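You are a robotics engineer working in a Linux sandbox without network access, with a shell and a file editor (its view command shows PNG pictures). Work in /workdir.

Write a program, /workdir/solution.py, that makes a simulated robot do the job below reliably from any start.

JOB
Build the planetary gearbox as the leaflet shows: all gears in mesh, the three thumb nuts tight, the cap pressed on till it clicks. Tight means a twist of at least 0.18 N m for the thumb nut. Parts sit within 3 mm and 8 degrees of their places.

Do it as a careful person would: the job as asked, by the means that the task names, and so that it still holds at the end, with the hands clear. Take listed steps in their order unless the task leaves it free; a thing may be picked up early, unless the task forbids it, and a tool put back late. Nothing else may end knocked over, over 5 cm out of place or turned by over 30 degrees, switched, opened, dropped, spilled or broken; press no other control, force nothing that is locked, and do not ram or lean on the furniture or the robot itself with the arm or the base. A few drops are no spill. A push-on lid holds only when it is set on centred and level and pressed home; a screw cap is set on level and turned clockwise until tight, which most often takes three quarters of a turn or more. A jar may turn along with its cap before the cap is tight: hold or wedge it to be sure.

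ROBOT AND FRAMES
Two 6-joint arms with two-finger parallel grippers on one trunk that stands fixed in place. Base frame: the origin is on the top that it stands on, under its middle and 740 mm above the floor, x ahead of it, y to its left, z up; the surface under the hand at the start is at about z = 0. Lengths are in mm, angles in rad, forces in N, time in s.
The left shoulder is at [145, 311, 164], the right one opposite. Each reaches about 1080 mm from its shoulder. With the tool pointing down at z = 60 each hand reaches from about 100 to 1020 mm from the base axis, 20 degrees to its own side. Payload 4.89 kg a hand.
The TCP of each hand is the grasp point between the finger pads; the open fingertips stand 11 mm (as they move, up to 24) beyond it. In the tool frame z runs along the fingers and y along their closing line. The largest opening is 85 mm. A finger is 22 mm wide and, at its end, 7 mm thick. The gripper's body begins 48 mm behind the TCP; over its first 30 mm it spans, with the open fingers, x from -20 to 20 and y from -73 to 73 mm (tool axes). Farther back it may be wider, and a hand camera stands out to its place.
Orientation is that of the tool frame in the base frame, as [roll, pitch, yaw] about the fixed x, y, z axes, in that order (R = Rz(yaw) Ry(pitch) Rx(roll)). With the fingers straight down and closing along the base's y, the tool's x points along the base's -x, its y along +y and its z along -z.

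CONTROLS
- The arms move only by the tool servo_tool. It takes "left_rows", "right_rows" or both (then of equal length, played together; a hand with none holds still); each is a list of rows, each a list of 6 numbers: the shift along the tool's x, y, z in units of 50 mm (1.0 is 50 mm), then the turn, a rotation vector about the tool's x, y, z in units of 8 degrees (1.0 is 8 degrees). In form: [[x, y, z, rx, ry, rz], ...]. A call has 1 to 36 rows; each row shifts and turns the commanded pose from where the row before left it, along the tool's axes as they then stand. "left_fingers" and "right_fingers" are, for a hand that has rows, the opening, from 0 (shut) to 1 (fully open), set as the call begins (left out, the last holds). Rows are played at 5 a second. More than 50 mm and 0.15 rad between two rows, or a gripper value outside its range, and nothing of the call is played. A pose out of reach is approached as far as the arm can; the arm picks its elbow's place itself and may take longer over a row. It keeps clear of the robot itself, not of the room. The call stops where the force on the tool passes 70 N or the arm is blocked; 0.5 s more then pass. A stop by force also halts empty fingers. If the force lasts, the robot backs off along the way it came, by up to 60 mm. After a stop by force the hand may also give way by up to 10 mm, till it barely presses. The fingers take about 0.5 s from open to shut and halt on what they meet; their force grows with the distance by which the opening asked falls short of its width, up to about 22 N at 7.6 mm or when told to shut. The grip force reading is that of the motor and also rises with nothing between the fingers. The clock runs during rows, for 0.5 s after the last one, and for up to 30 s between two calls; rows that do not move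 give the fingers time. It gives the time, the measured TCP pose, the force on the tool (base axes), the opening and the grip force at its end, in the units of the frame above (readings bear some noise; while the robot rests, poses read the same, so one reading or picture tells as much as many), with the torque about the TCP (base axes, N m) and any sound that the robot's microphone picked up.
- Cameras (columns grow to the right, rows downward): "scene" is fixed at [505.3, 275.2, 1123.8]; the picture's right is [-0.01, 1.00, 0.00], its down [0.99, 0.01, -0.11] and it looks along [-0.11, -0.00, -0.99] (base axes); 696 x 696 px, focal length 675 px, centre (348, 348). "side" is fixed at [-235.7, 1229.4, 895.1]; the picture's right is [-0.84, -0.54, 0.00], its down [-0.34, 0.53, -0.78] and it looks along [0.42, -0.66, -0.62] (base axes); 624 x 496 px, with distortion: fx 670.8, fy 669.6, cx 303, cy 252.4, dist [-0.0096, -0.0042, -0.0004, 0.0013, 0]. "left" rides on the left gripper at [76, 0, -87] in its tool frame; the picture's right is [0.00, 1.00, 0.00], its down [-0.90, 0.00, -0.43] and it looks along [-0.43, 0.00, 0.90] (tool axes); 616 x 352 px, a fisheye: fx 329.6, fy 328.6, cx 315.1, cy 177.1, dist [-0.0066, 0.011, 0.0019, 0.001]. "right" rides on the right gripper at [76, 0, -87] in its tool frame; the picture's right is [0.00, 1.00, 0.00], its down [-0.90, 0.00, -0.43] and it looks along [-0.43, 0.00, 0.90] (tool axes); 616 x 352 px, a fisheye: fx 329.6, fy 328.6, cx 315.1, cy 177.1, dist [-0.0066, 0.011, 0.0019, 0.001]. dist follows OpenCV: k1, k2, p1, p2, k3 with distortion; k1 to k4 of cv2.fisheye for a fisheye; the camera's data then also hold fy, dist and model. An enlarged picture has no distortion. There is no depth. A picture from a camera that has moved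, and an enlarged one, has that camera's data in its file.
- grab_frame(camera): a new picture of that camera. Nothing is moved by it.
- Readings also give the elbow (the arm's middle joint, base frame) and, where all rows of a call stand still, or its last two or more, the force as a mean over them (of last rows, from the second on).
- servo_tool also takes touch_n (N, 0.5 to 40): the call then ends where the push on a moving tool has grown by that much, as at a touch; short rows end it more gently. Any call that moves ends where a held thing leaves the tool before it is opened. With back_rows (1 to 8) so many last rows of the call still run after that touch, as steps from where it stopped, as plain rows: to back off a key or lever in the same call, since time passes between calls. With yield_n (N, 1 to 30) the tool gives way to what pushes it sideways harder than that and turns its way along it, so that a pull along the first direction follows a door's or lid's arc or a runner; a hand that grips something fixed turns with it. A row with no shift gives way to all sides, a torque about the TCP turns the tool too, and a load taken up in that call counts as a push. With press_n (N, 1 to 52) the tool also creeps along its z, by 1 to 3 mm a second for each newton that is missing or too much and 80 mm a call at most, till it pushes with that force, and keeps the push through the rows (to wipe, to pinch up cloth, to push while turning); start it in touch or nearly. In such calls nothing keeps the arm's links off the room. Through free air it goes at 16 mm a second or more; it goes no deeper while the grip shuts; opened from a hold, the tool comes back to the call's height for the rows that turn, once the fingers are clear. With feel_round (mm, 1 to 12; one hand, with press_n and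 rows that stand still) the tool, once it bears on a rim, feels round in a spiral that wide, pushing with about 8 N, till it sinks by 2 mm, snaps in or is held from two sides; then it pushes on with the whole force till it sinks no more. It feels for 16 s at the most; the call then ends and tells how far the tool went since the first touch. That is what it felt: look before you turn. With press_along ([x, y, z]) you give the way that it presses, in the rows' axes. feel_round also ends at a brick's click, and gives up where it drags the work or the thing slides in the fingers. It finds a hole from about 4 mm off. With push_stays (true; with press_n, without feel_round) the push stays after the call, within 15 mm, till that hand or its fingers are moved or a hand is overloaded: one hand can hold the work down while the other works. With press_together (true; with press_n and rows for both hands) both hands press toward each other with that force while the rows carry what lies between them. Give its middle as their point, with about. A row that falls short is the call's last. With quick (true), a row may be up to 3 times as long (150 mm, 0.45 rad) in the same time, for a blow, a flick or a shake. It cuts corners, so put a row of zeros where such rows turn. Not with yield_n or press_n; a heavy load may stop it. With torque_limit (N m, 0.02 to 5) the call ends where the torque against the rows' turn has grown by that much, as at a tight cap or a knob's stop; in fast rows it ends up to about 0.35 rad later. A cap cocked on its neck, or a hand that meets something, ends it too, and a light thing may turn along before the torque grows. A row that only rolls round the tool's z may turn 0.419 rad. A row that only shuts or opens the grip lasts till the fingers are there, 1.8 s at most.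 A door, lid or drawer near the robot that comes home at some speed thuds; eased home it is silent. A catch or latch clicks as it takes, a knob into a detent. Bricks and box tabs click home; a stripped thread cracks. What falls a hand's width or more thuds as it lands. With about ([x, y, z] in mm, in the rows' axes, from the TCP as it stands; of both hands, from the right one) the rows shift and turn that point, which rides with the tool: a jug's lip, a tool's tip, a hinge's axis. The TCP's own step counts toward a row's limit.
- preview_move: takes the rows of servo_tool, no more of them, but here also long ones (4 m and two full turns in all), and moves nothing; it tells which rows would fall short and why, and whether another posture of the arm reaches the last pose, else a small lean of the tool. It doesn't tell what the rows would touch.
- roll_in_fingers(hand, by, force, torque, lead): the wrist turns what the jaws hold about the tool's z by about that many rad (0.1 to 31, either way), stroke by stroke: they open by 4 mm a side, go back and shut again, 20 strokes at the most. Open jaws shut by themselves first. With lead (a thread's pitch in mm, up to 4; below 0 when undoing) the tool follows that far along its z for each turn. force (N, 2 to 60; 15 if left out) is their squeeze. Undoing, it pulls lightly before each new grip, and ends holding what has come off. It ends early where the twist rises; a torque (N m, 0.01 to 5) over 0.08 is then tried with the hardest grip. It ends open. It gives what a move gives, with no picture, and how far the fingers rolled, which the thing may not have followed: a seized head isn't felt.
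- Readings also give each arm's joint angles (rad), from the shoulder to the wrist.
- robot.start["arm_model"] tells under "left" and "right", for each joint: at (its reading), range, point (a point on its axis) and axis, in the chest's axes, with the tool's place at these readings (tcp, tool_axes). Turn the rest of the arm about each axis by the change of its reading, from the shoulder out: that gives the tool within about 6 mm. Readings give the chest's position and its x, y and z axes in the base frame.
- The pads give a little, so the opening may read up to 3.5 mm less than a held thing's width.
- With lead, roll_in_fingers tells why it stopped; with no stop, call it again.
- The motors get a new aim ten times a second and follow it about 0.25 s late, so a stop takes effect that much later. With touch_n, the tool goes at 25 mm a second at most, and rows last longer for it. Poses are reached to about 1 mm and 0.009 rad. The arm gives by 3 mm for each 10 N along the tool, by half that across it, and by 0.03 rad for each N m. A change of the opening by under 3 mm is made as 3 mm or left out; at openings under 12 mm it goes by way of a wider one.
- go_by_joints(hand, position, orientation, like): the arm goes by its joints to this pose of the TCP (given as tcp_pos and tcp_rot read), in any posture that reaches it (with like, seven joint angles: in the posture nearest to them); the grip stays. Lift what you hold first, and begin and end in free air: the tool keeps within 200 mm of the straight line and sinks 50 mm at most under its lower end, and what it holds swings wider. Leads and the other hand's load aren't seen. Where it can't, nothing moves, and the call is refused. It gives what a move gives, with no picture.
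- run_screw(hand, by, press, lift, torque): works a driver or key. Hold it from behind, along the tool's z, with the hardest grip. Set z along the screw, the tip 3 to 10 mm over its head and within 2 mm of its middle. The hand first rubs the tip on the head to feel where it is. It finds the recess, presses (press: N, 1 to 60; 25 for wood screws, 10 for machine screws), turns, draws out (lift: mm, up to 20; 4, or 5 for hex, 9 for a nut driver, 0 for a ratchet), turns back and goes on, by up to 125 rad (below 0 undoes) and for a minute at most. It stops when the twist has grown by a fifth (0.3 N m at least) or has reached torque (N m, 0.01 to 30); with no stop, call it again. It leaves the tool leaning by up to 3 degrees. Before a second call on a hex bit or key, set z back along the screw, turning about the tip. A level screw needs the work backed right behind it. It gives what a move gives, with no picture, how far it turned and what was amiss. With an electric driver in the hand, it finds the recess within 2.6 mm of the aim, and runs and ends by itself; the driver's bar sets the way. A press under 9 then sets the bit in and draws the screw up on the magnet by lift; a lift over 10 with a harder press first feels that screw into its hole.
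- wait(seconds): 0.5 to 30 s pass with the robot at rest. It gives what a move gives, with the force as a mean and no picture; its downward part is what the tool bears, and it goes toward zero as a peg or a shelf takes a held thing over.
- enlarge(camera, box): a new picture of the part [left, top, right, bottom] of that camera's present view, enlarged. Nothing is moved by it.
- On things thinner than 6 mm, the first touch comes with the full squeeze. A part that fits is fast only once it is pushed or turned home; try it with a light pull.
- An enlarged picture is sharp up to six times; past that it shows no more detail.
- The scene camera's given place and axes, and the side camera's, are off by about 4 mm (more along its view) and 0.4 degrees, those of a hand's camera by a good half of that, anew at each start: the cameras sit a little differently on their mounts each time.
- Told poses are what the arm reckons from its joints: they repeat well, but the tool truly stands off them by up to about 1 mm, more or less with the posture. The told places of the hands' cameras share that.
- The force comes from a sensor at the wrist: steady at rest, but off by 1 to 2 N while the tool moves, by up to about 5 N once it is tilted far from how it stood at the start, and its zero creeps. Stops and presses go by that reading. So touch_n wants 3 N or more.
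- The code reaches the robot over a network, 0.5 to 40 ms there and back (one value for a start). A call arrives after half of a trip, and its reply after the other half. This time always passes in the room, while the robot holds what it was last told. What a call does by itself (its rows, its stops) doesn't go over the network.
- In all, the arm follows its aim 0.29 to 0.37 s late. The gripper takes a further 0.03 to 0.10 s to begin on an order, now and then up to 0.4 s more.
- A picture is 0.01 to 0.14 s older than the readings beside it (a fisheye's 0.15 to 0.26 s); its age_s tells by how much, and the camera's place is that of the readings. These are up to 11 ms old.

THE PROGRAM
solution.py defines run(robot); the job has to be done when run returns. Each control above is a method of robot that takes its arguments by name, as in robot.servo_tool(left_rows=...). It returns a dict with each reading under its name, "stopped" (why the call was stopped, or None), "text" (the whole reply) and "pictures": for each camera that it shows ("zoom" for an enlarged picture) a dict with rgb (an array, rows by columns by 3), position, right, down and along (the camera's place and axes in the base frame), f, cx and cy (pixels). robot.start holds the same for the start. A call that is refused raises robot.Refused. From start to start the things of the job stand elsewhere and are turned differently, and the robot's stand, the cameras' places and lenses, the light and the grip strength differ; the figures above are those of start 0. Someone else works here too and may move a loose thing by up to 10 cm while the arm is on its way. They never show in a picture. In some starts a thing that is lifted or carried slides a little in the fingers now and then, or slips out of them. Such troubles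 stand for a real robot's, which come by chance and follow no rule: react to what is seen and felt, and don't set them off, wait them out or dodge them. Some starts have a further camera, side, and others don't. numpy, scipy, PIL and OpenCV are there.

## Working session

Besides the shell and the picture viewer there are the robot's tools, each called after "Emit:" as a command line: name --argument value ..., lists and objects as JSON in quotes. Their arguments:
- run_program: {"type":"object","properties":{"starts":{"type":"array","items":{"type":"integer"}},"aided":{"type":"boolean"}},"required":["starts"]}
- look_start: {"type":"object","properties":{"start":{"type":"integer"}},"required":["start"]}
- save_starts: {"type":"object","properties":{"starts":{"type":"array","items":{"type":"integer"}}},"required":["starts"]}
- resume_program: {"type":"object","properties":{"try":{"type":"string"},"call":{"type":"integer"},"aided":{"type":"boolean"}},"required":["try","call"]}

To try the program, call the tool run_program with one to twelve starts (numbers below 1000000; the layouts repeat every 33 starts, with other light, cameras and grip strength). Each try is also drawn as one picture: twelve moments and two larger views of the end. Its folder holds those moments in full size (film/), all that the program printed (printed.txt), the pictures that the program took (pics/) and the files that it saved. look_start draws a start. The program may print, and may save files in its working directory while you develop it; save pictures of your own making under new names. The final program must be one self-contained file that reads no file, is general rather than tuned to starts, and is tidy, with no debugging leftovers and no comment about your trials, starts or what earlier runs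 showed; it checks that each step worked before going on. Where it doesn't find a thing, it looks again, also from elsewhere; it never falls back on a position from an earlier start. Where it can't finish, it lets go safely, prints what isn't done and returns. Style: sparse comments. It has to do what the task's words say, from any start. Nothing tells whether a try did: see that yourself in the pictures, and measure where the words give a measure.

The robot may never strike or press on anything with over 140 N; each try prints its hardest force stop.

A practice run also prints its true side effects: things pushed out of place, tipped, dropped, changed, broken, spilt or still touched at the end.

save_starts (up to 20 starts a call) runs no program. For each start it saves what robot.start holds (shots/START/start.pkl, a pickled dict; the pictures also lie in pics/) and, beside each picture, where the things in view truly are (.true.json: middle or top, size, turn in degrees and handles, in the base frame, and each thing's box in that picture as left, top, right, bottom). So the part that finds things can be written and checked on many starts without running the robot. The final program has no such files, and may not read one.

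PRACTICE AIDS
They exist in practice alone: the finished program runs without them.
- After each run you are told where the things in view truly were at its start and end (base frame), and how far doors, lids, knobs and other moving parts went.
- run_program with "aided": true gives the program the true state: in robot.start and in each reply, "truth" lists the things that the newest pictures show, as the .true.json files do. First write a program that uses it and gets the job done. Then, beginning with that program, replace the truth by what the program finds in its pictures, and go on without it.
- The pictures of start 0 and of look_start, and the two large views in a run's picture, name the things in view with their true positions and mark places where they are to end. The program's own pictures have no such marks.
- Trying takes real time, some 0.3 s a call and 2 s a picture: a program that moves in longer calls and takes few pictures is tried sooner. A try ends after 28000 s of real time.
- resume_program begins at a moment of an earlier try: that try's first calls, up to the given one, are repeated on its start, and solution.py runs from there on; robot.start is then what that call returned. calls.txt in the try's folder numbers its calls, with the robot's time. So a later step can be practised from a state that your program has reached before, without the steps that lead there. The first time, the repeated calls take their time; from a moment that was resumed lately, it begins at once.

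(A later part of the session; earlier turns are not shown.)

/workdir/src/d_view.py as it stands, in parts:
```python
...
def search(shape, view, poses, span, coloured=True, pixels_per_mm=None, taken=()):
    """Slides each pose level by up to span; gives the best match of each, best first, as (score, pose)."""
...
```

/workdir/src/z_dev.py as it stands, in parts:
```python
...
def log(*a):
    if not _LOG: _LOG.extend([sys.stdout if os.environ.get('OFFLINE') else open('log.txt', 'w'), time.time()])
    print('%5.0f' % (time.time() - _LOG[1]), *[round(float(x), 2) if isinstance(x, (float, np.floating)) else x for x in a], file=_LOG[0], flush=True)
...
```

```bash
cd /workdir && cat > tq.py <<'E'
import sys,glob,re
for f in sorted(glob.glob(f'runs/{sys.argv[1]}*/log.txt')):
    print(f.split('/')[1]); on=False; line=''
    for l in open(f):
        if '=== STEP' in l: on='nut' in l
        if not on: continue
        if 'range' in l[:14]: line=l[6:].strip()
        m=re.search(r'stroke end (\S+) \[(.*?)\] \[(.*?)\]',l)
        if m: line+=f' end {m[1]} tz {m[2].split()[2]}'
        m=re.search(r'  roll (\S+) \[.*?\] (\S+) (.*)',l)
        if m:
            r=re.search(r'rolled[^0-9-]*(-?[0-9.]+)',m[3]); line+=f' | {m[1]}: {r[1] if r else m[3][:80]} {"T" if "torque asked" in l else "-"}'
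        m=re.search(r'gearbox \d+ (\S+) \[.*?\] (\S+) moved \[(.*?)\]',l)
        if m: print('  ',line,'=> yaw',m[2],'score',m[1],'moved',m[3].split()[:2]); line=''
        if 'TROUBLE' in l: print('  ',l.strip())
E
python3 tq.py 019 | cut -c1-190
```

```text
019_start14
    => yaw 151.68 score 0.83 moved ['0.08', '0.34']
   range -315.0 0.0 end 38.28 tz -0.12 | 0.21: 0.122 T | 0.28: 0.0 T | check: 0.0 T => yaw 151.46 score 0.84 moved ['-1.13', '-1.99']
    => yaw 151.59 score 0.84 moved ['0.06', '0.13']
   range -135.0 135.0 end 43.75 tz -0.03 | 0.21: 0.0 - | 0.28: 0.0 - | check: 0.0 - => yaw 148.13 score 0.11 moved ['-0.54', '-3.86']
    => yaw 135.45 score 0.65 moved ['-31.49', '7.93']
    => yaw 135.35 score 0.77 moved ['-0.09', '-0.08']
   2590 TROUBLE the nut is not where it was put
   range -180.0 135.0 end 0.01 tz -0.32 | 0.21: 0.0 T | 0.28: 0.0 T | check: 0.0 T => yaw 135.74 score 0.85 moved ['-0.26', '-1.44']
    => yaw 136.47 score 0.89 moved ['0.76', '0.3']
   range -0.0 315.0 end 22.06 tz -0.01 | 0.21: 0.698 - | 0.28: 0.244 - | check: 0.297 - => yaw 136.01 score 0.82 moved ['-0.96', '0.35']
   3077 TROUBLE the nut is not seated
   range -45.0 270.0 end 4.74 tz 0. | 0.21: 0.698 - | 0.28: 0.244 - | check: 0.297 - => yaw 136.17 score 0.87 moved ['-0.65', '0.39']
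   3231 TROUBLE the nut is not seated
   range -90.0 180.0 end 8.47 tz -0.09 | 0.21: 0.122 T | 0.28: 0.0 T | check: 0.0 T => yaw 136.52 score 0.8 moved ['-0.64', '1.64']
019_start15
    => yaw -87.17 score 0.78 moved ['0.51', '-0.42']
   range -0.0 315.0 end 38.37 tz -0.11 | 0.21: 0.105 T | 0.28: 0.244 - | check: 0.0 T => yaw -86.98 score 0.79 moved ['0.48', '0.38']
    => yaw -86.87 score 0.78 moved ['0.69', '0.66']
   range -225.0 90.0 end 36.85 tz 0.01 | 0.21: 0.698 - | 0.28: 0.244 - | check: 0.297 - => yaw -87.14 score 0.86 moved ['-0.88', '1.44']
   2651 TROUBLE the nut is not seated
   range -180.0 135.0 end 0.3 tz -0.15 | 0.21: 0.192 T | 0.28: 0.244 - | check: 0.297 - => yaw -87.07 score 0.83 moved ['-0.84', '0.65']
    => yaw -87.11 score 0.82 moved ['0.42', '-0.02']
   range -135.0 135.0 end 37.91 tz -0.09 | 0.21: 0.105 T | 0.28: 0.244 - | check: 0.0 T => yaw -87.28 score 0.83 moved ['-0.83', '-1.58']
019_start17
    => yaw -91.14 score 0.79 moved ['-0.12', '-0.31']
   range -270.0 0.0 end 38.23 tz -0.1 | 0.21: 0.698 - | 0.28: 0.244 - | check: 0.0 T => yaw -91.23 score 0.83 moved ['1.52', '0.57']
   2253 TROUBLE the nut is not seated
   range -135.0 180.0 end 0.11 tz -0.31 | 0.21: 0.0 T | 0.28: 0.244 - | check: 0.297 - => yaw -91.33 score 0.79 moved ['0.62', '0.34']
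    => yaw -91.17 score 0.76 moved ['0.38', '0.42']
   range -225.0 90.0 end 29.14 tz 0.01 | 0.21: 0.698 - | 0.28: 0.244 - | check: 0.297 - => yaw -91.44 score 0.79 moved ['-0.45', '1.7']
   2815 TROUBLE the nut is not seated
   range -90.0 225.0 end 7.81 tz -0.26 | 0.21: 0.0 T | 0.28: 0.0 T | check: 0.0 T => yaw -91.89 score 0.75 moved ['-1.31', '0.91']
    => yaw -92.2 score 0.8 moved ['-0.68', '-0.2']
   range -135.0 135.0 end 28.61 tz 0.06 | 0.21: 0.698 - | 0.28: 0.244 - | check: 0.297 - => yaw -92.11 score 0.8 moved ['-0.94', '-1.35']
   3364 TROUBLE the nut is not seated
   range -180.0 135.0 end 7.83 tz -0.05 | 0.21: 0.122 T | 0.28: 0.244 - | check: 0.0 T => yaw -91.83 score 0.86 moved ['-1.12', '-0.95']
019_start18
    => yaw -66.37 score 0.83 moved ['-0.23', '-0.12']
   range -135.0 180.0 end 36.3 tz 0.06 | 0.21: 0.698 - | 0.28: 0.244 - | check: 0.297 - => yaw -66.37 score 0.85 moved ['0.15', '0.05']
   2129 TROUBLE the nut is not seated
   range -90.0 225.0 end 0.62 tz -0.06 | 0.21: 0.227 T | 0.28: 0.0 T | check: 0.0 T => yaw -66.38 score 0.84 moved ['0.7', '0.2']
    => yaw -66.45 score 0.86 moved ['-0.07', '0.1']
   range -0.0 270.0 end 14.07 tz -0.02 | 0.21: 0.698 - | 0.28: 0.244 - | check: 0.297 - => yaw -66.37 score 0.8 moved ['-0.79', '1.18']
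   2622 TROUBLE the nut is not seated
   range -270.0 45.0 end 22.37 tz -0.06 | 0.21: 0.105 T | 0.28: 0.0 T | check: 0.0 T => yaw -68.93 score 0.78 moved ['-2.59', '1.07']
    => yaw -68.57 score 0.87 moved ['0.2', '-0.11']
   range -180.0 135.0 end 25.38 tz 0.03 | 0.21: 0.698 - | 0.28: 0.244 - | check: 0.297 - => yaw -69.31 score 0.82 moved ['-0.56', '0.78']
   3276 TROUBLE the nut is not seated
   range -135.0 180.0 end 9.87 tz 0.03 | 0.21: 0.698 - | 0.28: 0.244 - | check: 0.297 - => yaw -69.5 score 0.83 moved ['-0.39', '-0.41']
   3448 TROUBLE the nut is not seated
   range -135.0 180.0 end 0.1 tz -0.07 | 0.21: 0.105 T | 0.28: 0.0 T | check: 0.0 T => yaw -69.85 score 0.85 moved ['-0.6', '-0.66']
019_start19
    => yaw 26.6 score 0.78 moved ['-0.19', '-0.07']
   range -315.0 0.0 end 49.48 tz 0.09 | 0.21: 0.698 - | 0.28: 0.0 T | check: 0.0 T => yaw 32.77 score 0.1 moved ['1.64', '1.41']
    => yaw 90.42 score 0.68 moved ['-56.85', '-0.93']
    => yaw 90.4 score 0.79 moved ['0.15', '-0.02']
   2354 TROUBLE the nut is not seated
    => yaw 96.81 score 0.04 moved ['6.58', '7.45']
    => yaw 69.59 score 0.24 moved ['-74.99', '44.72']
    => yaw 96.31 score 0.04 moved ['7.49', '6.68']
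   2549 TROUBLE the gearbox is not where it was
   2624 TROUBLE the right arm did not get there: None
   2749 TROUBLE the right arm did not get there: None
   3010 TROUBLE the right arm did not get there: None
    => yaw 84.36 score 0.01 moved ['-4.72', '8.96']
    => yaw 72.78 score 0.14 moved ['-109.8', '-29.59']
    => yaw 84.4 score 0.0 moved ['-4.62', '7.82']
   3120 TROUBLE the gearbox is not where it was
    => yaw 84.44 score 0.01 moved ['-4.66', '8.94']
    => yaw 84.28 score 0.15 moved ['-146.62', '-5.11']
    => yaw 84.26 score 0.02 moved ['-4.7', '9.07']
   3135 TROUBLE the gearbox is not where it was
    => yaw 84.44 score 0.01 moved ['-4.77', '9.02']
    => yaw 90.74 score 0.15 moved ['-140.62', '-8.61']
    => yaw 84.26 score 0.01 moved ['-4.58', '9.05']
   3149 TROUBLE the gearbox is not where it was
    => yaw 84.19 score 0.01 moved ['-4.65', '8.95']
    => yaw 93.78 score 0.15 moved ['-137.46', '-10.02']
    => yaw 84.46 score 0.01 moved ['-4.55', '8.97']
   3165 TROUBLE the gearbox is not where it was
    => yaw 84.58 score 0.01 moved ['-4.69', '9.02']
    => yaw 72.91 score 0.15 moved ['-109.93', '-29.25']
    => yaw 84.5 score 0.01 moved ['-4.57', '9.1']
   3180 TROUBLE the gearbox is not where it was
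    => yaw 84.42 score 0.01 moved ['-4.56', '9.06']
    => yaw 72.86 score 0.15 moved ['-109.9', '-29.57']
    => yaw 84.39 score 0.01 moved ['-4.53', '9.06']
   3195 TROUBLE the gearbox is not where it was
    => yaw 84.44 score 0.01 moved ['-4.61', '8.97']
    => yaw 72.86 score 0.15 moved ['-109.8', '-29.39']
    => yaw 84.45 score 0.01 moved ['-4.51', '8.97']
   3209 TROUBLE the gearbox is not where it was
019_start20
   1718 TROUBLE the left arm did not get there: stopped in row 16 (left hand): the held thing left the tool; the commanded pose is now the measured one
    => yaw -9.67 score 0.78 moved ['-0.39', '0.18']
   range -180.0 90.0 end 38.25 tz -0.04 | 0.21: 0.367 T | 0.28: 0.244 - | check: 0.0 T => yaw -9.26 score 0.77 moved ['0.08', '1.17']
    => yaw -9.14 score 0.76 moved ['0.39', '-0.36']
   range -180.0 135.0 end 37.81 tz -0.02 | 0.21: 0.506 T | 0.28: 0.244 - | check: 0.087 T => yaw -11.34 score 0.76 moved ['-1.34', '1.16']
    => yaw -10.84 score 0.78 moved ['-0.05', '0.06']
   range -0.0 315.0 end 38.09 tz -0.03 | 0.21: 0.367 T | 0.28: 0.244 - | check: 0.0 T => yaw -10.57 score 0.82 moved ['0.28', '0.05']
019_start21
   1701 TROUBLE the nut is not where it was seen
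    => yaw 168.36 score 0.79 moved ['-0.06', '0.08']
   range -45.0 225.0 end 38.19 tz -0.1 | 0.21: 0.122 T | 0.28: 0.244 - | check: 0.0 T => yaw 167.9 score 0.79 moved ['-1.07', '-1.31']
    => yaw 168.08 score 0.84 moved ['0.13', '0.05']
   range -180.0 135.0 end 37.68 tz -0.1 | 0.21: 0.367 T | 0.28: 0.0 T | check: 0.0 T => yaw 167.96 score 0.87 moved ['0.91', '0.17']
    => yaw 167.99 score 0.78 moved ['0.08', '0.14']
   range -135.0 135.0 end 11.89 tz -0.03 | 0.21: 0.698 - | 0.28: 0.244 - | check: 0.297 - => yaw 168.18 score 0.82 moved ['-1.08', '0.67']
   2856 TROUBLE the nut is not seated
   range -90.0 225.0 end 15.03 tz -0.01 | 0.21: 0.698 - | 0.28: 0.244 - | check: 0.297 - => yaw 168.14 score 0.82 moved ['-0.53', '0.48']
   3071 TROUBLE the nut is not seated
   range -90.0 225.0 end 9.44 tz -0.28 | 0.21: 0.0 T | 0.28: 0.0 T | check: 0.297 - => yaw 168.59 score 0.92 moved ['-1.63', '0.43']
019_start23
    => yaw -91.24 score 0.77 moved ['0.44', '0.62']
   range -315.0 0.0 end 5.2 tz -0.04 | 0.21: 0.698 - | 0.28: 0.244 - | check: 0.297 - => yaw -91.57 score 0.81 moved ['-0.03', '-0.27']
   1979 TROUBLE the nut is not seated
   range -135.0 135.0 end 49.48 tz 0. | 0.21: 0.0 - | 0.28: 0.0 - | check: 0.0 - => yaw -97.45 score -0.05 moved ['6.48', '3.75']
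    => yaw -109.25 score 0.6 moved ['25.3', '54.9']
    => yaw -109.42 score 0.73 moved ['0.19', '-0.36']
   2352 TROUBLE the nut is not where it was put
   range -90.0 180.0 end 0.01 tz -0.36 | 0.21: 0.0 T | 0.28: 0.0 T | check: 0.0 T => yaw -109.47 score 0.84 moved ['0.35', '0.3']
    => yaw -109.56 score 0.86 moved ['0.25', '-0.27']
   range -0.0 315.0 end 19.31 tz 0.03 | 0.21: 0.698 - | 0.28: 0.244 - | check: 0.297 - => yaw -109.6 score 0.76 moved ['-0.98', '1.85']
   2827 TROUBLE the nut is not seated
   range -225.0 45.0 end 17.28 tz -0.16 | 0.21: 0.0 T | 0.28: 0.244 - | check: 0.0 T => yaw -115.59 score 0.58 moved ['-7.75', '0.69']
    => yaw -116.29 score 0.8 moved ['1.43', '-0.78']
   range -135.0 135.0 end 30.65 tz -0.03 | 0.21: 0.698 - | 0.28: 0.244 - | check: 0.297 - => yaw -117.12 score 0.83 moved ['-0.55', '-0.42']
   3502 TROUBLE the nut is not seated
   range -90.0 225.0 end 9.45 tz -0.28 | 0.21: 0.0 T | 0.28: 0.0 T | check: 0.0 T => yaw -123.27 score 0.08 moved ['3.4', '-8.24']
    => yaw -150.48 score 0.65 moved ['11.72', '-36.99']
    => yaw -150.66 score 0.83 moved ['0.01', '0.17']
019_start27
    => yaw -91.31 score 0.82 moved ['-0.19', '-0.36']
   range -135.0 135.0 end 11.78 tz 0. | 0.21: 0.698 - | 0.28: 0.244 - | check: 0.297 - => yaw -91.45 score 0.83 moved ['0.64', '-0.57']
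   1925 TROUBLE the nut is not seated
   range -45.0 270.0 end 15.95 tz -0.01 | 0.21: 0.698 - | 0.28: 0.244 - | check: 0.297 - => yaw -91.35 score 0.86 moved ['1.43', '1.12']
   2137 TROUBLE the nut is not seated
   range -225.0 90.0 end 8.12 tz -0.06 | 0.21: 0.244 T | 0.28: 0.244 - | check: 0.0 T => yaw -91.4 score 0.86 moved ['0.62', '0.31']
    => yaw -91.54 score 0.76 moved ['-0.68', '-1.13']
   range -315.0 0.0 end 37.12 tz -0.09 | 0.21: 0.698 - | 0.28: 0.244 - | check: 0.07 T => yaw -91.53 score 0.77 moved ['-0.38', '-0.6']
   2880 TROUBLE the nut is not seated
   range -180.0 135.0 end 0.03 tz -0.15 | 0.21: 0.087 T | 0.28: 0.0 T | check: 0.297 - => yaw -91.54 score 0.76 moved ['-0.9', '2.62']
    => yaw -91.76 score 0.89 moved ['0.07', '-0.45']
   range -315.0 0.0 end 6.33 tz 0.01 | 0.21: 0.698 - | 0.28: 0.244 - | check: 0.297 - => yaw -91.78 score 0.85 moved ['-0.49', '-0.45']
   3314 TROUBLE the nut is not seated
   range -270.0 45.0 end 14.73 tz 0.04 | 0.21: 0.698 - | 0.28: 0.244 - | check: 0.297 - => yaw -91.59 score 0.82 moved ['-1.09', '-1.29']
   3520 TROUBLE the nut is not seated
   range -225.0 90.0 end 14.4 tz -0.02 | 0.21: 0.105 T | 0.28: 0.244 - | check: 0.0 T => yaw -91.76 score 0.84 moved ['-0.6', '-1.2']
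019_start28
    => yaw 170.65 score 0.82 moved ['-0.05', '-0.29']
   range -90.0 180.0 end 7.89 tz -0.01 | 0.21: 0.698 - | 0.28: 0.244 - | check: 0.297 - => yaw 170.69 score 0.8 moved ['-0.44', '-0.89']
   1963 TROUBLE the nut is not seated
   range -45.0 270.0 end 29.34 tz -0.08 | 0.21: 0.105 T | 0.28: 0.0 T | check: 0.0 T => yaw 170.6 score 0.83 moved ['-0.95', '-1.72']
   2390 TROUBLE the nut is not where it was seen
    => yaw 170.78 score 0.82 moved ['0.18', '-0.11']
   range -135.0 180.0 end 36.2 tz -0.02 | 0.21: 0.698 - | 0.28: 0.244 - | check: 0.297 - => yaw 170.32 score 0.78 moved ['1.24', '0.22']
   2796 TROUBLE the nut is not seated
   range -90.0 180.0 end 0.46 tz -0.14 | 0.21: 0.105 T | 0.28: 0.244 - | check: 0.0 T => yaw 170.03 score 0.88 moved ['0.47', '-0.38']
   2985 TROUBLE the nut is not where it was seen
    => yaw 169.94 score 0.8 moved ['0.06', '0.17']
   range -270.0 0.0 end 37.72 tz -0.04 | 0.21: 0.506 T | 0.28: 0.0 T | check: 0.0 T => yaw 170.15 score 0.93 moved ['-0.98', '-0.25']
019_start29
    => yaw -166.53 score 0.76 moved ['-1.65', '-0.31']
   range -90.0 225.0 end 25.67 tz 0. | 0.21: 0.698 - | 0.28: 0.244 - | check: 0.297 - => yaw -166.39 score 0.78 moved ['-0.46', '-1.31']
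   2072 TROUBLE the nut is not seated
   range -270.0 45.0 end 11.83 tz -0.21 | 0.21: 0.0 T | 0.28: 0.0 T | check: 0.297 - => yaw -172.84 score 0.38 moved ['7.72', '0.27']
    => yaw -175.87 score 0.68 moved ['5.72', '0.63']
    => yaw -175.78 score 0.73 moved ['0.35', '-0.09']
    => yaw -175.86 score 0.72 moved ['2.39', '-1.79']
   range -90.0 225.0 end 37.03 tz -0.09 | 0.21: 0.506 T | 0.28: 0.0 T | check: 0.0 T => yaw -176.47 score 0.74 moved ['0.81', '0.27']
    => yaw -176.34 score 0.8 moved ['0.45', '2.7']
   range -90.0 180.0 end 30.3 tz 0.04 | 0.21: 0.698 - | 0.28: 0.244 - | check: 0.297 - => yaw -176.18 score 0.8 moved ['-1.56', '0.22']
   3223 TROUBLE the nut is not seated
   range -270.0 0.0 end 6.3 tz -0.2 | 0.21: 0.0 T | 0.28: 0.0 T | check: 0.0 T => yaw -179.05 score 0.83 moved ['-2.34', '-0.59']
019_start41
    => yaw -84.6 score 0.79 moved ['-0.5', '-0.39']
   range -90.0 225.0 end 42.42 tz 0.04 | 0.21: 0.0 - | 0.28: 0.0 - | check: 0.0 - => yaw -84.75 score 0.06 moved ['-0.14', '-0.46']
    => yaw -101.95 score 0.61 moved ['7.41', '40.49']
    => yaw -101.91 score 0.71 moved ['0.14', '0.12']
   2218 TROUBLE the nut is not where it was put
   range -90.0 225.0 end 1.53 tz -0.13 | 0.21: 0.0 T | 0.28: 0.244 - | check: 0.0 T => yaw -102.22 score 0.87 moved ['0.33', '-0.74']
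    => yaw -102.22 score 0.86 moved ['0.35', '0.28']
   range -90.0 225.0 end 37.18 tz -0.07 | 0.21: 0.367 T | 0.28: 0.244 - | check: 0.0 T => yaw -102.1 score 0.85 moved ['0.3', '0.12']
    => yaw -102.04 score 0.9 moved ['-0.76', '0.07']
   range -315.0 0.0 end 37.51 tz -0.05 | 0.21: 0.227 T | 0.28: 0.244 - | check: 0.0 T => yaw -102.23 score 0.8 moved ['-0.78', '-0.94']
```

```bash
cd /workdir && for s in 41 14 19; do echo == $s; f=runs/019_start$s/log.txt; n=$(grep -n "stroke end 4[0-9]\." $f | head -1 | cut -d: -f1); sed -n "$((n-22)),$((n+5))p" $f | sed 's/np.float64//g; s/  */ /g' | cut -c1-330; done
```

```text
== 41
 1969 play right 2 {'right_fingers': 0.0} [271.6 -34.4 134.1] err [ 0.07 0.18 -0.83] F [ 0.9 -0.1 0.2] w 25.6 
 1990 play right 15 {'torque_limit': 0.11} [272. -35. 133.3] err [ 0.48 -0.38 0.11] F [ 1.8 -3.9 3.3] w 25.6 
 1990 stroke 20.42 [0.02 0.09 0.06]
 1993 play right 3 {'right_fingers': 0.38705882352941173} [271.8 -35. 133.6] err [ 0.28 -0.38 -0.59] F [ 0. 0.2 -0.3] w 33.2 
 1998 play right 15 {} [271.8 -34.2 133.2] err [ 0.28 0.42 -0.99] F [ 0.5 -0.1 0.1] w 33.2 
 2004 play right 2 {'right_fingers': 0.0} [272. -34.5 133.3] err [ 0.45 0.07 -0.77] F [ 1.5 -2. 0.4] w 25.6 
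 2027 play right 15 {'torque_limit': 0.11} [272.2 -35.1 132.5] err [ 0.68 -0.48 0.18] F [ 2.9 -0.5 2.8] w 25.6 
 2027 stroke 25.92 [-0.07 0.03 0.06]
 2029 play right 3 {'right_fingers': 0.38705882352941173} [271.1 -34.6 131.5] err [-0.42 0.02 -1.82] F [ 0.7 -0.2 0. ] w 33.2 
 2033 play right 15 {} [271.2 -34.3 132.1] err [-0.32 0.32 -1.22] F [ 0.6 -0.1 0. ] w 33.2 
 2042 play right 2 {'right_fingers': 0.0} [271.5 -34.6 132. ] err [ 0.02 -0.02 -1.16] F [ 0.6 -0.3 0. ] w 25.6 
 2066 play right 15 {'torque_limit': 0.11} [271.4 -35.4 131.1] err [-0.13 -0.78 -0.34] F [-0.8 -3.5 3.5] w 25.6 
 2066 stroke 31.42 [-0.02 0.14 0.05]
 2068 play right 3 {'right_fingers': 0.38705882352941173} [271.6 -34.5 131. ] err [ 0.08 0.12 -1.44] F [ 1. 0. -0.2] w 33.2 
 2073 play right 15 {} [271.5 -34.3 131.1] err [-0.02 0.32 -1.34] F [ 0.8 0. -0.1] w 33.2 
 2079 play right 2 {'right_fingers': 0.0} [271.7 -34.5 131.2] err [ 0.18 0.08 -1.07] F [ 1.8 -1.5 0.2] w 25.6 
 2104 play right 15 {'torque_limit': 0.11} [271.8 -35. 130.1] err [ 0.27 -0.39 -0.47] F [3.4 0. 3.2] w 25.6 
 2104 stroke 36.91 [-0.03 0.02 0.06]
 2107 play right 3 {'right_fingers': 0.38705882352941173} [271.6 -34.2 129.9] err [ 0.07 0.42 -1.67] F [ 0.6 0. -0.2] w 33.2 
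 2112 play right 15 {} [271.4 -34.1 130.4] err [-0.13 0.52 -1.17] F [ 0.5 0. -0.6] w 33.2 
 2118 play right 2 {'right_fingers': 0.0} [271.7 -34.2 130.4] err [ 0.19 0.35 -1.02] F [ 0.3 0.8 -0.5] w 25.6 
 2154 play right 15 {'torque_limit': 0.11} [271.2 -35.3 128.1] err [-0.33 -0.69 -1.59] F [ 0.1 -1.9 0.3] w 0.0 stopped in row 15 (right hand): the held thing left the tool; the commanded pose is now the measured one stopped in row 15 (right hand): the held thing left the tool; the commanded pose is now the measured one
 2154 stroke end 42.42 [0.04 0.05 0.04] [ 0.1 -1.9 0.3] 0.0 stopped in row 15 (right hand): the held thing left the tool; the commanded pose is now the measured one
 2159 play right 3 {'right_fingers': 0.38705882352941173} [271.7 -34.3 131.5] err [ 0.17 0.32 -0.07] F [ 0.6 0.1 -0.3] w 32.8 
 2172 roll 0.21 [271.7 -34.4 131.5] 57.41 fingers rolled: 0.0 | strokes: 0 | stopped: the jaws are shut, and hold nothing
 2185 roll 0.28 [271.7 -34.4 131.5] 57.41 fingers rolled: 0.0 | strokes: 0 | stopped: the jaws are shut, and hold nothing
 2195 roll check [271.7 -34.4 131.5] 57.41 fingers rolled: 0.0 | strokes: 0 | stopped: the jaws are shut, and hold nothing
 2198 play right 4 {'right_fingers': 0.3635294117647059} [271.7 -34.3 131.5] err [0. 0.1 0. ] F [ 0.6 0.2 -0.2] w 30.8 
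== 14
 2373 play right 2 {'right_fingers': 0.0} [452.1 24.7 133.2] err [ 0.01 0.23 -1.09] F [ 1.4 -0.1 1.1] w 25.6 
 2389 play right 13 {'torque_limit': 0.11} [452.4 23.7 132.4] err [ 0.28 -0.73 -0.32] F [ 0.8 -4.4 4.3] w 25.6 
 2389 stroke 25.92 [ 0.03 0. -0.02]
 2392 play right 3 {'right_fingers': 0.38705882352941173} [452. 25. 132.6] err [-0.12 0.57 -1.12] F [-0.2 0. 1.1] w 33.1 
 2395 play right 13 {} [452.1 24.4 132.3] err [-0.02 -0.03 -1.42] F [-0.1 -0.5 1.2] w 33.1 
 2402 play right 2 {'right_fingers': 0.0} [452.1 24.5 132.5] err [-0.01 0.08 -1.04] F [0.3 0.7 1.5] w 25.6 
 2429 play right 13 {'torque_limit': 0.11} [452.5 23.7 131.7] err [ 0.39 -0.73 -0.27] F [ 1.1 -4.3 4.3] w 25.6 
 2429 stroke 30.63 [0.03 0.03 0.01]
 2433 play right 3 {'right_fingers': 0.38705882352941173} [451.8 24.7 131.9] err [-0.32 0.27 -1.07] F [ 0.2 -0.5 1. ] w 33.1 
 2437 play right 13 {} [451.9 24.7 131.7] err [-0.22 0.27 -1.27] F [-0.1 -0.3 1. ] w 33.1 
 2444 play right 2 {'right_fingers': 0.0} [452.1 24.3 131.9] err [ 0.01 -0.16 -0.91] F [ 0.2 -0.3 0.8] w 25.6 
 2467 play right 13 {'torque_limit': 0.11} [452.8 23.1 131. ] err [ 0.69 -1.32 -0.22] F [ 0.3 -3.5 3.8] w 25.6 
 2467 stroke 35.34 [-0.11 -0.26 0. ]
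 2471 play right 3 {'right_fingers': 0.38705882352941173} [451.8 24. 131.5] err [-0.32 -0.43 -0.72] F [0.1 0.1 0.8] w 33.1 
 2475 play right 13 {} [452. 24.1 131.5] err [-0.12 -0.33 -0.72] F [0.3 0. 1.1] w 33.1 
 2484 play right 2 {'right_fingers': 0.0} [452.1 23.9 131.6] err [-0. -0.49 -0.53] F [ 0.6 -1.3 1.7] w 25.6 
 2512 play right 13 {'torque_limit': 0.11} [452.6 25.2 129.5] err [ 0.49 0.78 -0.97] F [2.3 1.1 1.1] w 25.6 
 2512 stroke 40.06 [ 0.03 -0.01 0.19]
 2514 play right 3 {'right_fingers': 0.38705882352941173} [452. 25. 130.2] err [-0.11 0.57 -1.27] F [-0.1 -0.4 1.2] w 33.1 
 2518 play right 13 {} [452.1 24.1 130. ] err [-0.01 -0.33 -1.47] F [0.6 0. 0.7] w 33.1 
 2524 play right 2 {'right_fingers': 0.0} [452.3 23.9 130.2] err [ 0.19 -0.48 -1.08] F [ 1.3 -0.6 1.1] w 25.6 
 2542 play right 13 {'torque_limit': 0.11} [452.9 24.2 128.9] err [ 0.79 -0.22 -0.82] F [ 2.5 -1.3 0.9] w 0.0 stopped in row 11 (right hand): the held thing left the tool; the commanded pose is now the measured one stopped in row 11 (right hand): the held thing left the tool; the commanded pose is now the measured one
 2542 stroke end 43.75 [ 0.02 -0.06 -0.03] [ 2.5 -1.3 0.9] 0.0 stopped in row 11 (right hand): the held thing left the tool; the commanded pose is now the measured one
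 2549 play right 3 {'right_fingers': 0.38705882352941173} [452.6 24.4 130.2] err [ 0.49 -0.03 -1.27] F [ 3.2 -0.4 -1. ] w 32.4 
 2555 roll 0.21 [452.8 24.3 130.6] 142.32 fingers rolled: 0.0 | strokes: 0 | stopped: the jaws are shut, and hold nothing
 2558 roll 0.28 [452.8 24.3 130.6] 142.32 fingers rolled: 0.0 | strokes: 0 | stopped: the jaws are shut, and hold nothing
 2561 roll check [452.8 24.3 130.6] 142.32 fingers rolled: 0.0 | strokes: 0 | stopped: the jaws are shut, and hold nothing
 2566 play right 4 {'right_fingers': 0.3635294117647059} [452.9 24.3 130.6] err [0.1 0. 0. ] F [0.7 0.2 0.6] w 31.0 
== 19
 1837 play right 15 {} [331.9 -18.6 130.7] err [ 0.23 -0.67 -1.56] F [-0.6 -0.3 -1.1] w 33.2 
 1845 play right 2 {'right_fingers': 0.0} [331.4 -17.9 131. ] err [-0.3 0.11 -1.07] F [-1.5 1.9 0. ] w 25.5 
 1871 play right 15 {'torque_limit': 0.11} [331.5 -18.1 130.1] err [-0.19 -0.16 -0.29] F [ 0.2 -0.8 2.9] w 25.5 
 1871 stroke 32.99 [0.11 0.27 0.02]
 1874 play right 3 {'right_fingers': 0.38705882352941173} [331.4 -18.2 129.7] err [-0.28 -0.27 -1.69] F [-0.1 -0.3 -0.9] w 33.2 
 1879 play right 15 {} [331.3 -18.1 130. ] err [-0.38 -0.17 -1.39] F [-0.8 -0.6 -1.3] w 33.2 
 1887 play right 2 {'right_fingers': 0.0} [331.2 -17.6 130.1] err [-0.43 0.35 -1.11] F [-3.1 1. 0. ] w 25.5 
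 1914 play right 15 {'torque_limit': 0.11} [331.9 -18.1 129.1] err [ 0.2 -0.16 -0.41] F [ 0.5 -1.3 1.1] w 25.5 
 1914 stroke 38.48 [0.16 0.2 0.23]
 1917 play right 3 {'right_fingers': 0.38705882352941173} [331.8 -18.1 129. ] err [ 0.11 -0.16 -1.51] F [-0.2 -1.4 -0.8] w 33.2 
 1922 play right 15 {} [331.9 -18. 128.9] err [ 0.21 -0.06 -1.61] F [ 0.2 0.2 -0.8] w 33.2 
 1928 play right 2 {'right_fingers': 0.0} [331.7 -17.8 129.2] err [-0.01 0.14 -1.11] F [-0.9 1.3 -0.9] w 25.5 
 1997 play right 15 {'torque_limit': 0.11} [331.7 -18.3 126.9] err [-0. -0.36 -1.74] F [-3. -1.5 -0.6] w 24.8 
 1997 stroke 43.98 [ 0.11 -0.01 0.34]
 2000 play right 3 {'right_fingers': 0.38705882352941173} [332.2 -18.3 128.7] err [ 0.5 -0.36 -0.94] F [ 0.7 -1.3 -1.7] w 32.8 
 2005 play right 15 {} [332. -18.2 128.2] err [ 0.3 -0.26 -1.44] F [-0.2 -0.6 -0.7] w 32.8 
 2015 play right 2 {'right_fingers': 0.0} [331.9 -17.8 128.8] err [ 0.17 0.17 -0.66] F [ 0. 1. -0.4] w 25.2 
 2110 play right 15 {'torque_limit': 0.11} [331.5 -18.8 126. ] err [-0.21 -0.85 -1.76] F [-1.4 -5.2 6.7] w 25.2 
 2110 stroke 49.48 [0.08 0.29 0.28]
 2113 play right 3 {'right_fingers': 0.38705882352941173} [331.6 -17.8 127.3] err [-0.1 0.14 -1.46] F [-0.6 -0.4 -0.9] w 32.8 
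 2117 play right 15 {} [331.4 -17.8 127.4] err [-0.3 0.14 -1.36] F [ 0.2 -1.3 -0.7] w 32.8 
 2125 play right 2 {'right_fingers': 0.0} [331.6 -18.3 127.5] err [-0.06 -0.38 -1.09] F [-0.1 -0.8 -0.5] w 25.2 
 2125 stroke end 49.48 [-0.22 -0.04 0.09] [-0.1 -0.8 -0.5] 25.2 None
 2129 play right 3 {'right_fingers': 0.38705882352941173} [331.9 -18.4 128.3] err [ 0.2 -0.46 -0.46] F [-0.2 -0.5 -0.7] w 32.8 
 2210 roll 0.21 [333. -20.1 129.2] -20.68 fingers rolled: 0.698 | strokes: 2
 2268 roll 0.28 [332.8 -20.3 129.2] -22.0 fingers rolled: 0.0 | strokes: 2 | stopped: the twist at the wrist rose to the torque asked for
 2332 roll check [333.1 -20.6 129.1] -22.52 fingers rolled: 0.0 | strokes: 2 | stopped: the twist at the wrist rose to the torque asked for
 2335 play right 4 {'right_fingers': 0.3635294117647059} [333.1 -20.6 129.1] err [0. 0. 0.] F [ 0.3 -0.1 -0.5] w 31.2 
```

```bash
cd /workdir && ls runs | sed 's/_.*//' | uniq -c | tr '\n' ' '; for r in 012 013 014 015 016 017; do f=$(ls -d runs/${r}_* | head -1); echo == $f; awk '/def tighten/,/def insert|def fit_part|def place/' $f/solution.py | grep -v '# dev' | head -32; done
```

```text
      1 003       1 004       1 005       3 006       1 007       1 008       1 009       8 010       3 011       2 012       1 013       1 014       1 015      12 016      12 017      12 018      12 019 == runs/012_start1
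    def tighten(self, arm):
        for _ in range(5):
            arm.read(self.robot.roll_in_fingers(hand=arm.name, by=31, lead=1.0, torque=0.26))
            arm.goal, arm.agreed = arm.pose, 1
            if arm.stopped:
                break

    def fit_part(self, step):
== runs/013_start1
    def tighten(self, arm):
        start, (back, on) = arm.goal, self.stroke_range(arm)

        def turning(a, b, depth, pace=0.4):
            return [start @ upright(UP * depth, a + t * (b - a)) for t in np.r_[0, even(int(abs(b - a) / pace) + 1)]]
        angle, turned = 0.0, 0.0
        for _ in range(30):
            depth = turned / (2 * np.pi)
            ran = arm.play(turning(angle, on, depth + 1.5), torque_limit=0.08)
            reached = on if ran else angle - 0.1 + (yaw_of(inverse(start) @ arm.pose) - angle + 0.1) % (2 * np.pi)
            turned += reached - angle
            if not ran:
                break
            angle = back
            arm.play(turning(on, on, turned / (2 * np.pi)), 33, rest=1)
            arm.play(turning(on, back, turned / (2 * np.pi)))
            arm.play([arm.goal], 0, rest=1)
        for k in range(14):
            arm.play([arm.goal @ upright(yaw=0.04)], rest=1)
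            if abs(arm.torque[2]) > 0.45:
                break

    def fit_part(self, step):
== runs/014_start1
    def tighten(self, arm):
        start, (back, on) = arm.goal, self.stroke_range(arm)

        def turning(a, b, depth, pace=0.4):
            return [start @ upright(UP * depth, a + t * (b - a)) for t in np.r_[0, even(int(abs(b - a) / pace) + 1)]]
        angle, turned = 0.0, 0.0
        while turned < 34:
            end = min(on, angle + LOBE * np.ceil((34 - turned) / LOBE))
            arm.play(turning(angle, end, turned / (2 * np.pi) + 1.5))
            turned += end - angle
            angle = back
            arm.play(turning(end, end, turned / (2 * np.pi)), 33, rest=1)
            arm.play(turning(end, back, turned / (2 * np.pi)))
            arm.play([arm.goal], 0, rest=1)
        for k in range(30):
            if angle > on - 0.1:
                arm.play(turning(angle, angle, turned / (2 * np.pi)), rest=1)
                arm.play([arm.goal], 33, rest=1)
                arm.play(turning(angle, back, turned / (2 * np.pi)))
                arm.play([arm.goal], 0, rest=1)
                angle = back
            arm.press([arm.goal] * 2 + [arm.goal @ upright(yaw=t * LOBE / 3) for t in [*even(3), 1, 1]], 18)
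            angle, turned = angle + LOBE / 3, turned + LOBE / 3
            if abs(arm.torque[2]) > 0.3:
                break
        arm.play([shifted(arm.goal, 3 * UP)], rest=1)

    def fit_part(self, step):
== runs/015_start1
    def tighten(self, arm):
        start, (back, on) = arm.goal, self.stroke_range(arm)

        def turning(a, b, depth, pace=0.4):
            return [start @ upright(UP * depth, a + t * (b - a)) for t in np.r_[0, even(int(abs(b - a) / pace) + 1)]]
        angle, turned = 0.0, 0.0
        while turned < 34:
            end = min(on, angle + LOBE * np.ceil((34 - turned) / LOBE))
            arm.play(turning(angle, end, turned / (2 * np.pi) + 1.5))
            turned += end - angle
            angle = back
            arm.play(turning(end, end, turned / (2 * np.pi)), 33, rest=1)
            arm.play(turning(end, back, turned / (2 * np.pi)))
            arm.play([arm.goal], 0, rest=1)
        for k in range(30):
            if angle > on - 0.1:
                arm.play(turning(angle, angle, turned / (2 * np.pi)), rest=1)
                arm.play([arm.goal], 33, rest=1)
                arm.play(turning(angle, back, turned / (2 * np.pi)))
                arm.play([arm.goal], 0, rest=1)
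                angle = back
            arm.press([arm.goal] * 2 + [arm.goal @ upright(yaw=t * LOBE / 3) for t in [*even(3), 1, 1]], 18)
            angle, turned = angle + LOBE / 3, turned + LOBE / 3
            if abs(arm.torque[2]) > 0.3:
                break
        arm.play([shifted(arm.goal, 3 * UP)], rest=1)

    def fit_part(self, step):
== runs/016_start0
    def tighten(self, arm):
        """Runs the nut most of the way down in quick strokes, then turns it until it is tight."""
        start, (back, on) = arm.goal, self.stroke_range(arm)
        angle, turned = 0.0, 0.0

        def turning(a, b, ahead=0.0):
            depth = ahead + PITCH * turned / (2 * np.pi)
            return [start @ upright(UP * depth, a + t * (b - a)) for t in np.r_[0, even(int(abs(b - a) / 0.4) + 1)]]
        while turned < FREE_TURN - 0.1 and on > back:
            end = min(on, angle + FREE_TURN - turned)
            if end > angle and not arm.play(turning(angle, end, 1.3), torque_limit=0.25):
                break
            turned, angle = turned + end - angle, back
            arm.play(turning(end, end), arm.gripped + 8.5, rest=1)
            arm.play(turning(end, back))
            arm.play([arm.goal], 0, rest=1)
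        for by in (5, 3, 3, 3, 6, 6, 6, 6):
            arm.roll(by=by, lead=PITCH, torque=TORQUE)
            if 'torque asked' in (arm.stopped or ''):
                return True
        return False

    def fit_part(self, step):
== runs/017_start0
    def tighten(self, arm):
        """Runs the nut most of the way down in quick strokes, then turns it until it is tight."""
        start, (back, on) = arm.goal, self.stroke_range(arm)
        angle, turned = 0.0, 0.0

        def turning(a, b, ahead=0.0):
            depth = ahead + PITCH * turned / (2 * np.pi)
            return [start @ upright(UP * depth, a + t * (b - a)) for t in np.r_[0, even(int(abs(b - a) / 0.4) + 1)]]
        while turned < FREE_TURN - 0.1 and on > back:
            end = min(on, angle + FREE_TURN - turned)
            if end > angle and not arm.play(turning(angle, end, 1.3), torque_limit=0.25):
                break
            turned, angle = turned + end - angle, back
            arm.play(turning(end, end), arm.gripped + 8.5, rest=1)
            arm.play(turning(end, back))
            arm.play([arm.goal], 0, rest=1)
        for by in (5, 3, 3, 3, 6, 6, 6, 6):
            arm.roll(by=by, lead=PITCH, torque=TORQUE)
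            if 'torque asked' in (arm.stopped or ''):
                return True
        return False

    def fit_part(self, step):
```

```bash
cd /workdir && grep -h "roll" runs/01[2-7]_*/calls.txt | sed 's/  */ /g' | cut -c1-200 | awk '{k=$0; gsub(/^[0-9 .:s=t]*/,"",k); c[k]++; if(c[k]<2) print}' | head -30; sed -n 440,470p runs/019_start41/calls.txt | cut -c1-140
```

```text
413 811.6 s roll_in_fingers
440 814.6 s enlarge
441 814.8 s enlarge
442 818.6 s servo_tool
443 818.7 s enlarge
444 821.0 s servo_tool
445 822.7 s servo_tool
446 825.2 s servo_tool
447 825.2 s enlarge
448 833.4 s servo_tool
449 835.7 s servo_tool
450 835.8 s preview_move
451 835.8 s enlarge
452 835.9 s enlarge
453 837.8 s servo_tool
454 839.5 s servo_tool
455 840.6 s servo_tool
456 843.5 s servo_tool
457 844.8 s servo_tool
458 848.5 s servo_tool
459 849.8 s servo_tool
460 854.3 s servo_tool
461 855.6 s servo_tool
462 859.3 s servo_tool
463 860.6 s servo_tool
464 864.2 s servo_tool
465 865.5 s servo_tool
466 869.2 s servo_tool
467 870.5 s servo_tool
468 874.2 s servo_tool
469 875.5 s servo_tool
470 879.2 s servo_tool
```

```bash
cd /workdir && grep -B1 "roll" runs/012_*/calls.txt | head -30; grep -h "roll" runs/012_start1/log.txt | cut -c1-400; for s in 0 2 3 21; do echo; grep -h -B1 " roll" runs/017_start$s/log.txt | sed 's/np.float64//g; s/  */ /g' | cut -c1-260; grep -B1 roll runs/017_start$s/calls.txt | tr '\n' ' '; done
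```

```text
runs/012_start1/calls.txt-412 743.4 s servo_tool
runs/012_start1/calls.txt:413 811.6 s roll_in_fingers
runs/012_start1/calls.txt:414 876.7 s roll_in_fingers
runs/012_start1/calls.txt:415 923.9 s roll_in_fingers
--
runs/012_start1/calls.txt-437 964.1 s servo_tool
runs/012_start1/calls.txt:438 1024.9 s roll_in_fingers
runs/012_start1/calls.txt:439 1087.0 s roll_in_fingers
runs/012_start1/calls.txt:440 1125.2 s roll_in_fingers
--
runs/012_start1/calls.txt-460 1161.0 s servo_tool
runs/012_start1/calls.txt:461 1227.7 s roll_in_fingers
runs/012_start1/calls.txt:462 1290.9 s roll_in_fingers
runs/012_start1/calls.txt:463 1327.2 s roll_in_fingers
 1370   roll [381.5  90.2 135. ] 3.21 [-0.6  0.1  0.2] [-0.03 -0.1   0.01] 38.0 None fingers rolled: 20.769 | strokes: 7
 1542   roll [382.2  91.3 132.4] 3.15 [ 0.   0.3 -0.3] [-0.07  0.01  0.02] 38.0 None fingers rolled: 15.708 | strokes: 6
 1701   roll [382.9  92.  131.5] -178.3 [-0.1 -0.4 -0.2] [0.03 0.   0.03] 38.0 the twist at the wrist rose to the torque asked for fingers rolled: 7.069 | strokes: 5 | stopped: the twist at the wrist rose to the torque asked for
 1962   roll [291.2 143.  136.4] 84.22 [ 0.5 -1.1  1.3] [0.16 0.07 0.  ] 38.0 None fingers rolled: 15.708 | strokes: 6
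 2192   roll [290.5 142.6 134.6] 84.63 [ 0.8 -0.6  0.2] [0.08 0.13 0.  ] 38.0 None fingers rolled: 15.708 | strokes: 6
 2336   roll [290.4 144.  134.3] 108.23 [ 0.3 -1.2  0.5] [0.15 0.05 0.02] 38.0 the twist at the wrist rose to the torque asked for fingers rolled: 5.76 | strokes: 4 | stopped: the twist at the wrist rose to the torque asked for
 2587   roll [290.8  36.7 133.5] -11.63 [0.5 0.  0.5] [-0.03  0.06  0.04] 38.0 None fingers rolled: 18.151 | strokes: 7
 2768   roll [289.4  36.2 130.7] -10.83 [ 0.5 -0.1  0.9] [0.01 0.06 0.06] 38.0 None fingers rolled: 15.708 | strokes: 6
 2892   roll [289.4  36.3 129.6] 131.89 [-0.2 -0.4  0.6] [ 0.05 -0.03  0.05] 38.0 the twist at the wrist rose to the torque asked for fingers rolled: 4.381 | strokes: 4 | stopped: the twist at the wrist rose to the torque asked for

 1549 play left 2 {'left_fingers': 0.0} [363.2 278.9 131.5] err [0.35 0.32 0.36] F [1.6 0.7 0.4] w 25.6 
 1660 roll [363.4 278.6 130.3] 119.52 the twist at the wrist rose to the torque asked for fingers rolled: 3.648 | strokes: 4 | stopped: the twist at the wrist rose to the torque asked for
--
 1980 play left 2 {'left_fingers': 0.0} [275.8 332.1 131.5] err [ 0.49 -0.24 0.01] F [ 0.1 -0.5 0.7] w 25.6 
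 2044 roll [274.3 333.1 131.1] 146.39 it turns too hard, or the strokes slip, at about 0.28 N m fingers rolled: 2.827 | strokes: 3 | stopped: it turns too hard, or the strokes slip, at about 0.28 N m
 2120 roll [274.7 334.1 131. ] 94.31 None fingers rolled: 3.002 | strokes: 3
 2200 roll [275.7 333. 130.6] 38.27 None fingers rolled: 2.985 | strokes: 3
 2266 roll [275.8 333.4 130.6] 161.29 the twist at the wrist rose to the torque asked for fingers rolled: 0.89 | strokes: 2 | stopped: the twist at the wrist rose to the torque asked for
--
 2579 play left 2 {'left_fingers': 0.0} [268.7 229.3 131.4] err [-0.38 -0.23 0.22] F [-1.9 -1.9 0.3] w 25.6 
 2647 roll [267.7 230.3 130.9] 31.68 None fingers rolled: 4.992 | strokes: 2
 2854 roll [266.6 230.5 130.1] 37.41 the twist at the wrist rose to the torque asked for fingers rolled: 2.478 | strokes: 6 | stopped: the twist at the wrist rose to the torque asked for
481 838.9 s servo_tool 482 864.3 s roll_in_fingers -- 536 971.0 s servo_tool 537 987.9 s roll_in_fingers 538 1013.2 s roll_in_fingers 539 1038.4 s roll_in_fingers 540 1060.5 s roll_in_fingers -- 590 1160.1 s servo_tool 591 1170.0 s roll_in_fingers 592 1216.6 s roll_in_fingers 

 1538 play right 2 {'right_fingers': 0.0} [392.4 43.5 129.9] err [ 0.23 0.23 -0.25] F [-1.1 1. 0.7] w 25.6 
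 1618 roll [391.9 43.7 129. ] -172.4 the twist at the wrist rose to the torque asked for fingers rolled: 3.648 | strokes: 3 | stopped: the twist at the wrist rose to the torque asked for
--
 1923 play right 2 {'right_fingers': 0.0} [376.4 -59. 130.7] err [0.32 0.32 0.47] F [-1.3 -1.7 1.1] w 25.6 
 2006 roll [375.2 -58.7 130. ] 174.69 the twist at the wrist rose to the torque asked for fingers rolled: 2.758 | strokes: 4 | stopped: the twist at the wrist rose to the torque asked for
--
 2255 play right 2 {'right_fingers': 0.0} [472.5 -23.8 131. ] err [-0.24 -0.35 0.13] F [ 0.4 -2.1 0.5] w 25.6 
 2333 roll [473.4 -23.5 130.2] -139.92 the twist at the wrist rose to the torque asked for fingers rolled: 3.211 | strokes: 3 | stopped: the twist at the wrist rose to the torque asked for
475 870.2 s servo_tool 476 887.5 s roll_in_fingers -- 532 993.1 s servo_tool 533 1017.2 s roll_in_fingers -- 585 1115.0 s servo_tool 586 1131.4 s roll_in_fingers 
 1489 play left 2 {'left_fingers': 0.0} [311.4 166. 131.1] err [-0.19 -0.29 -0.19] F [-1.6 -1.9 1.6] w 25.6 
 1602 roll [311. 166.1 130.4] 118.03 the twist at the wrist rose to the torque asked for fingers rolled: 4.049 | strokes: 4 | stopped: the twist at the wrist rose to the torque asked for
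--
 1901 play left 2 {'left_fingers': 0.0} [380.3 243.3 132. ] err [ 0.43 -0.07 0.19] F [2.3 1.9 1.7] w 25.6 
 1971 roll [380.4 243.9 131.3] 100.9 the twist at the wrist rose to the torque asked for fingers rolled: 2.81 | strokes: 3 | stopped: the twist at the wrist rose to the torque asked for
--
 2219 play left 2 {'left_fingers': 0.0} [279. 263.5 130.6] err [ 0.07 -0.32 0.01] F [-0.1 0.3 0.7] w 25.6 
 2312 roll [277.5 264.3 129.6] 83.71 None fingers rolled: 4.992 | strokes: 4
 2453 roll [283. 262.1 130.7] 30.48 None fingers rolled: 3.002 | strokes: 3
 2605 roll [284. 261.3 131.9] 88.18 the twist at the wrist rose to the torque asked for fingers rolled: 1.815 | strokes: 4 | stopped: the twist at the wrist rose to the torque asked for
477 806.0 s servo_tool 478 830.9 s roll_in_fingers -- 531 934.8 s servo_tool 532 953.7 s roll_in_fingers -- 582 1054.8 s servo_tool 583 1075.8 s roll_in_fingers 584 1102.3 s roll_in_fingers 585 1136.6 s roll_in_fingers grep: runs/017_start2/log.txt: No such file or directory
grep: runs/017_start2/calls.txt: No such file or directory
```

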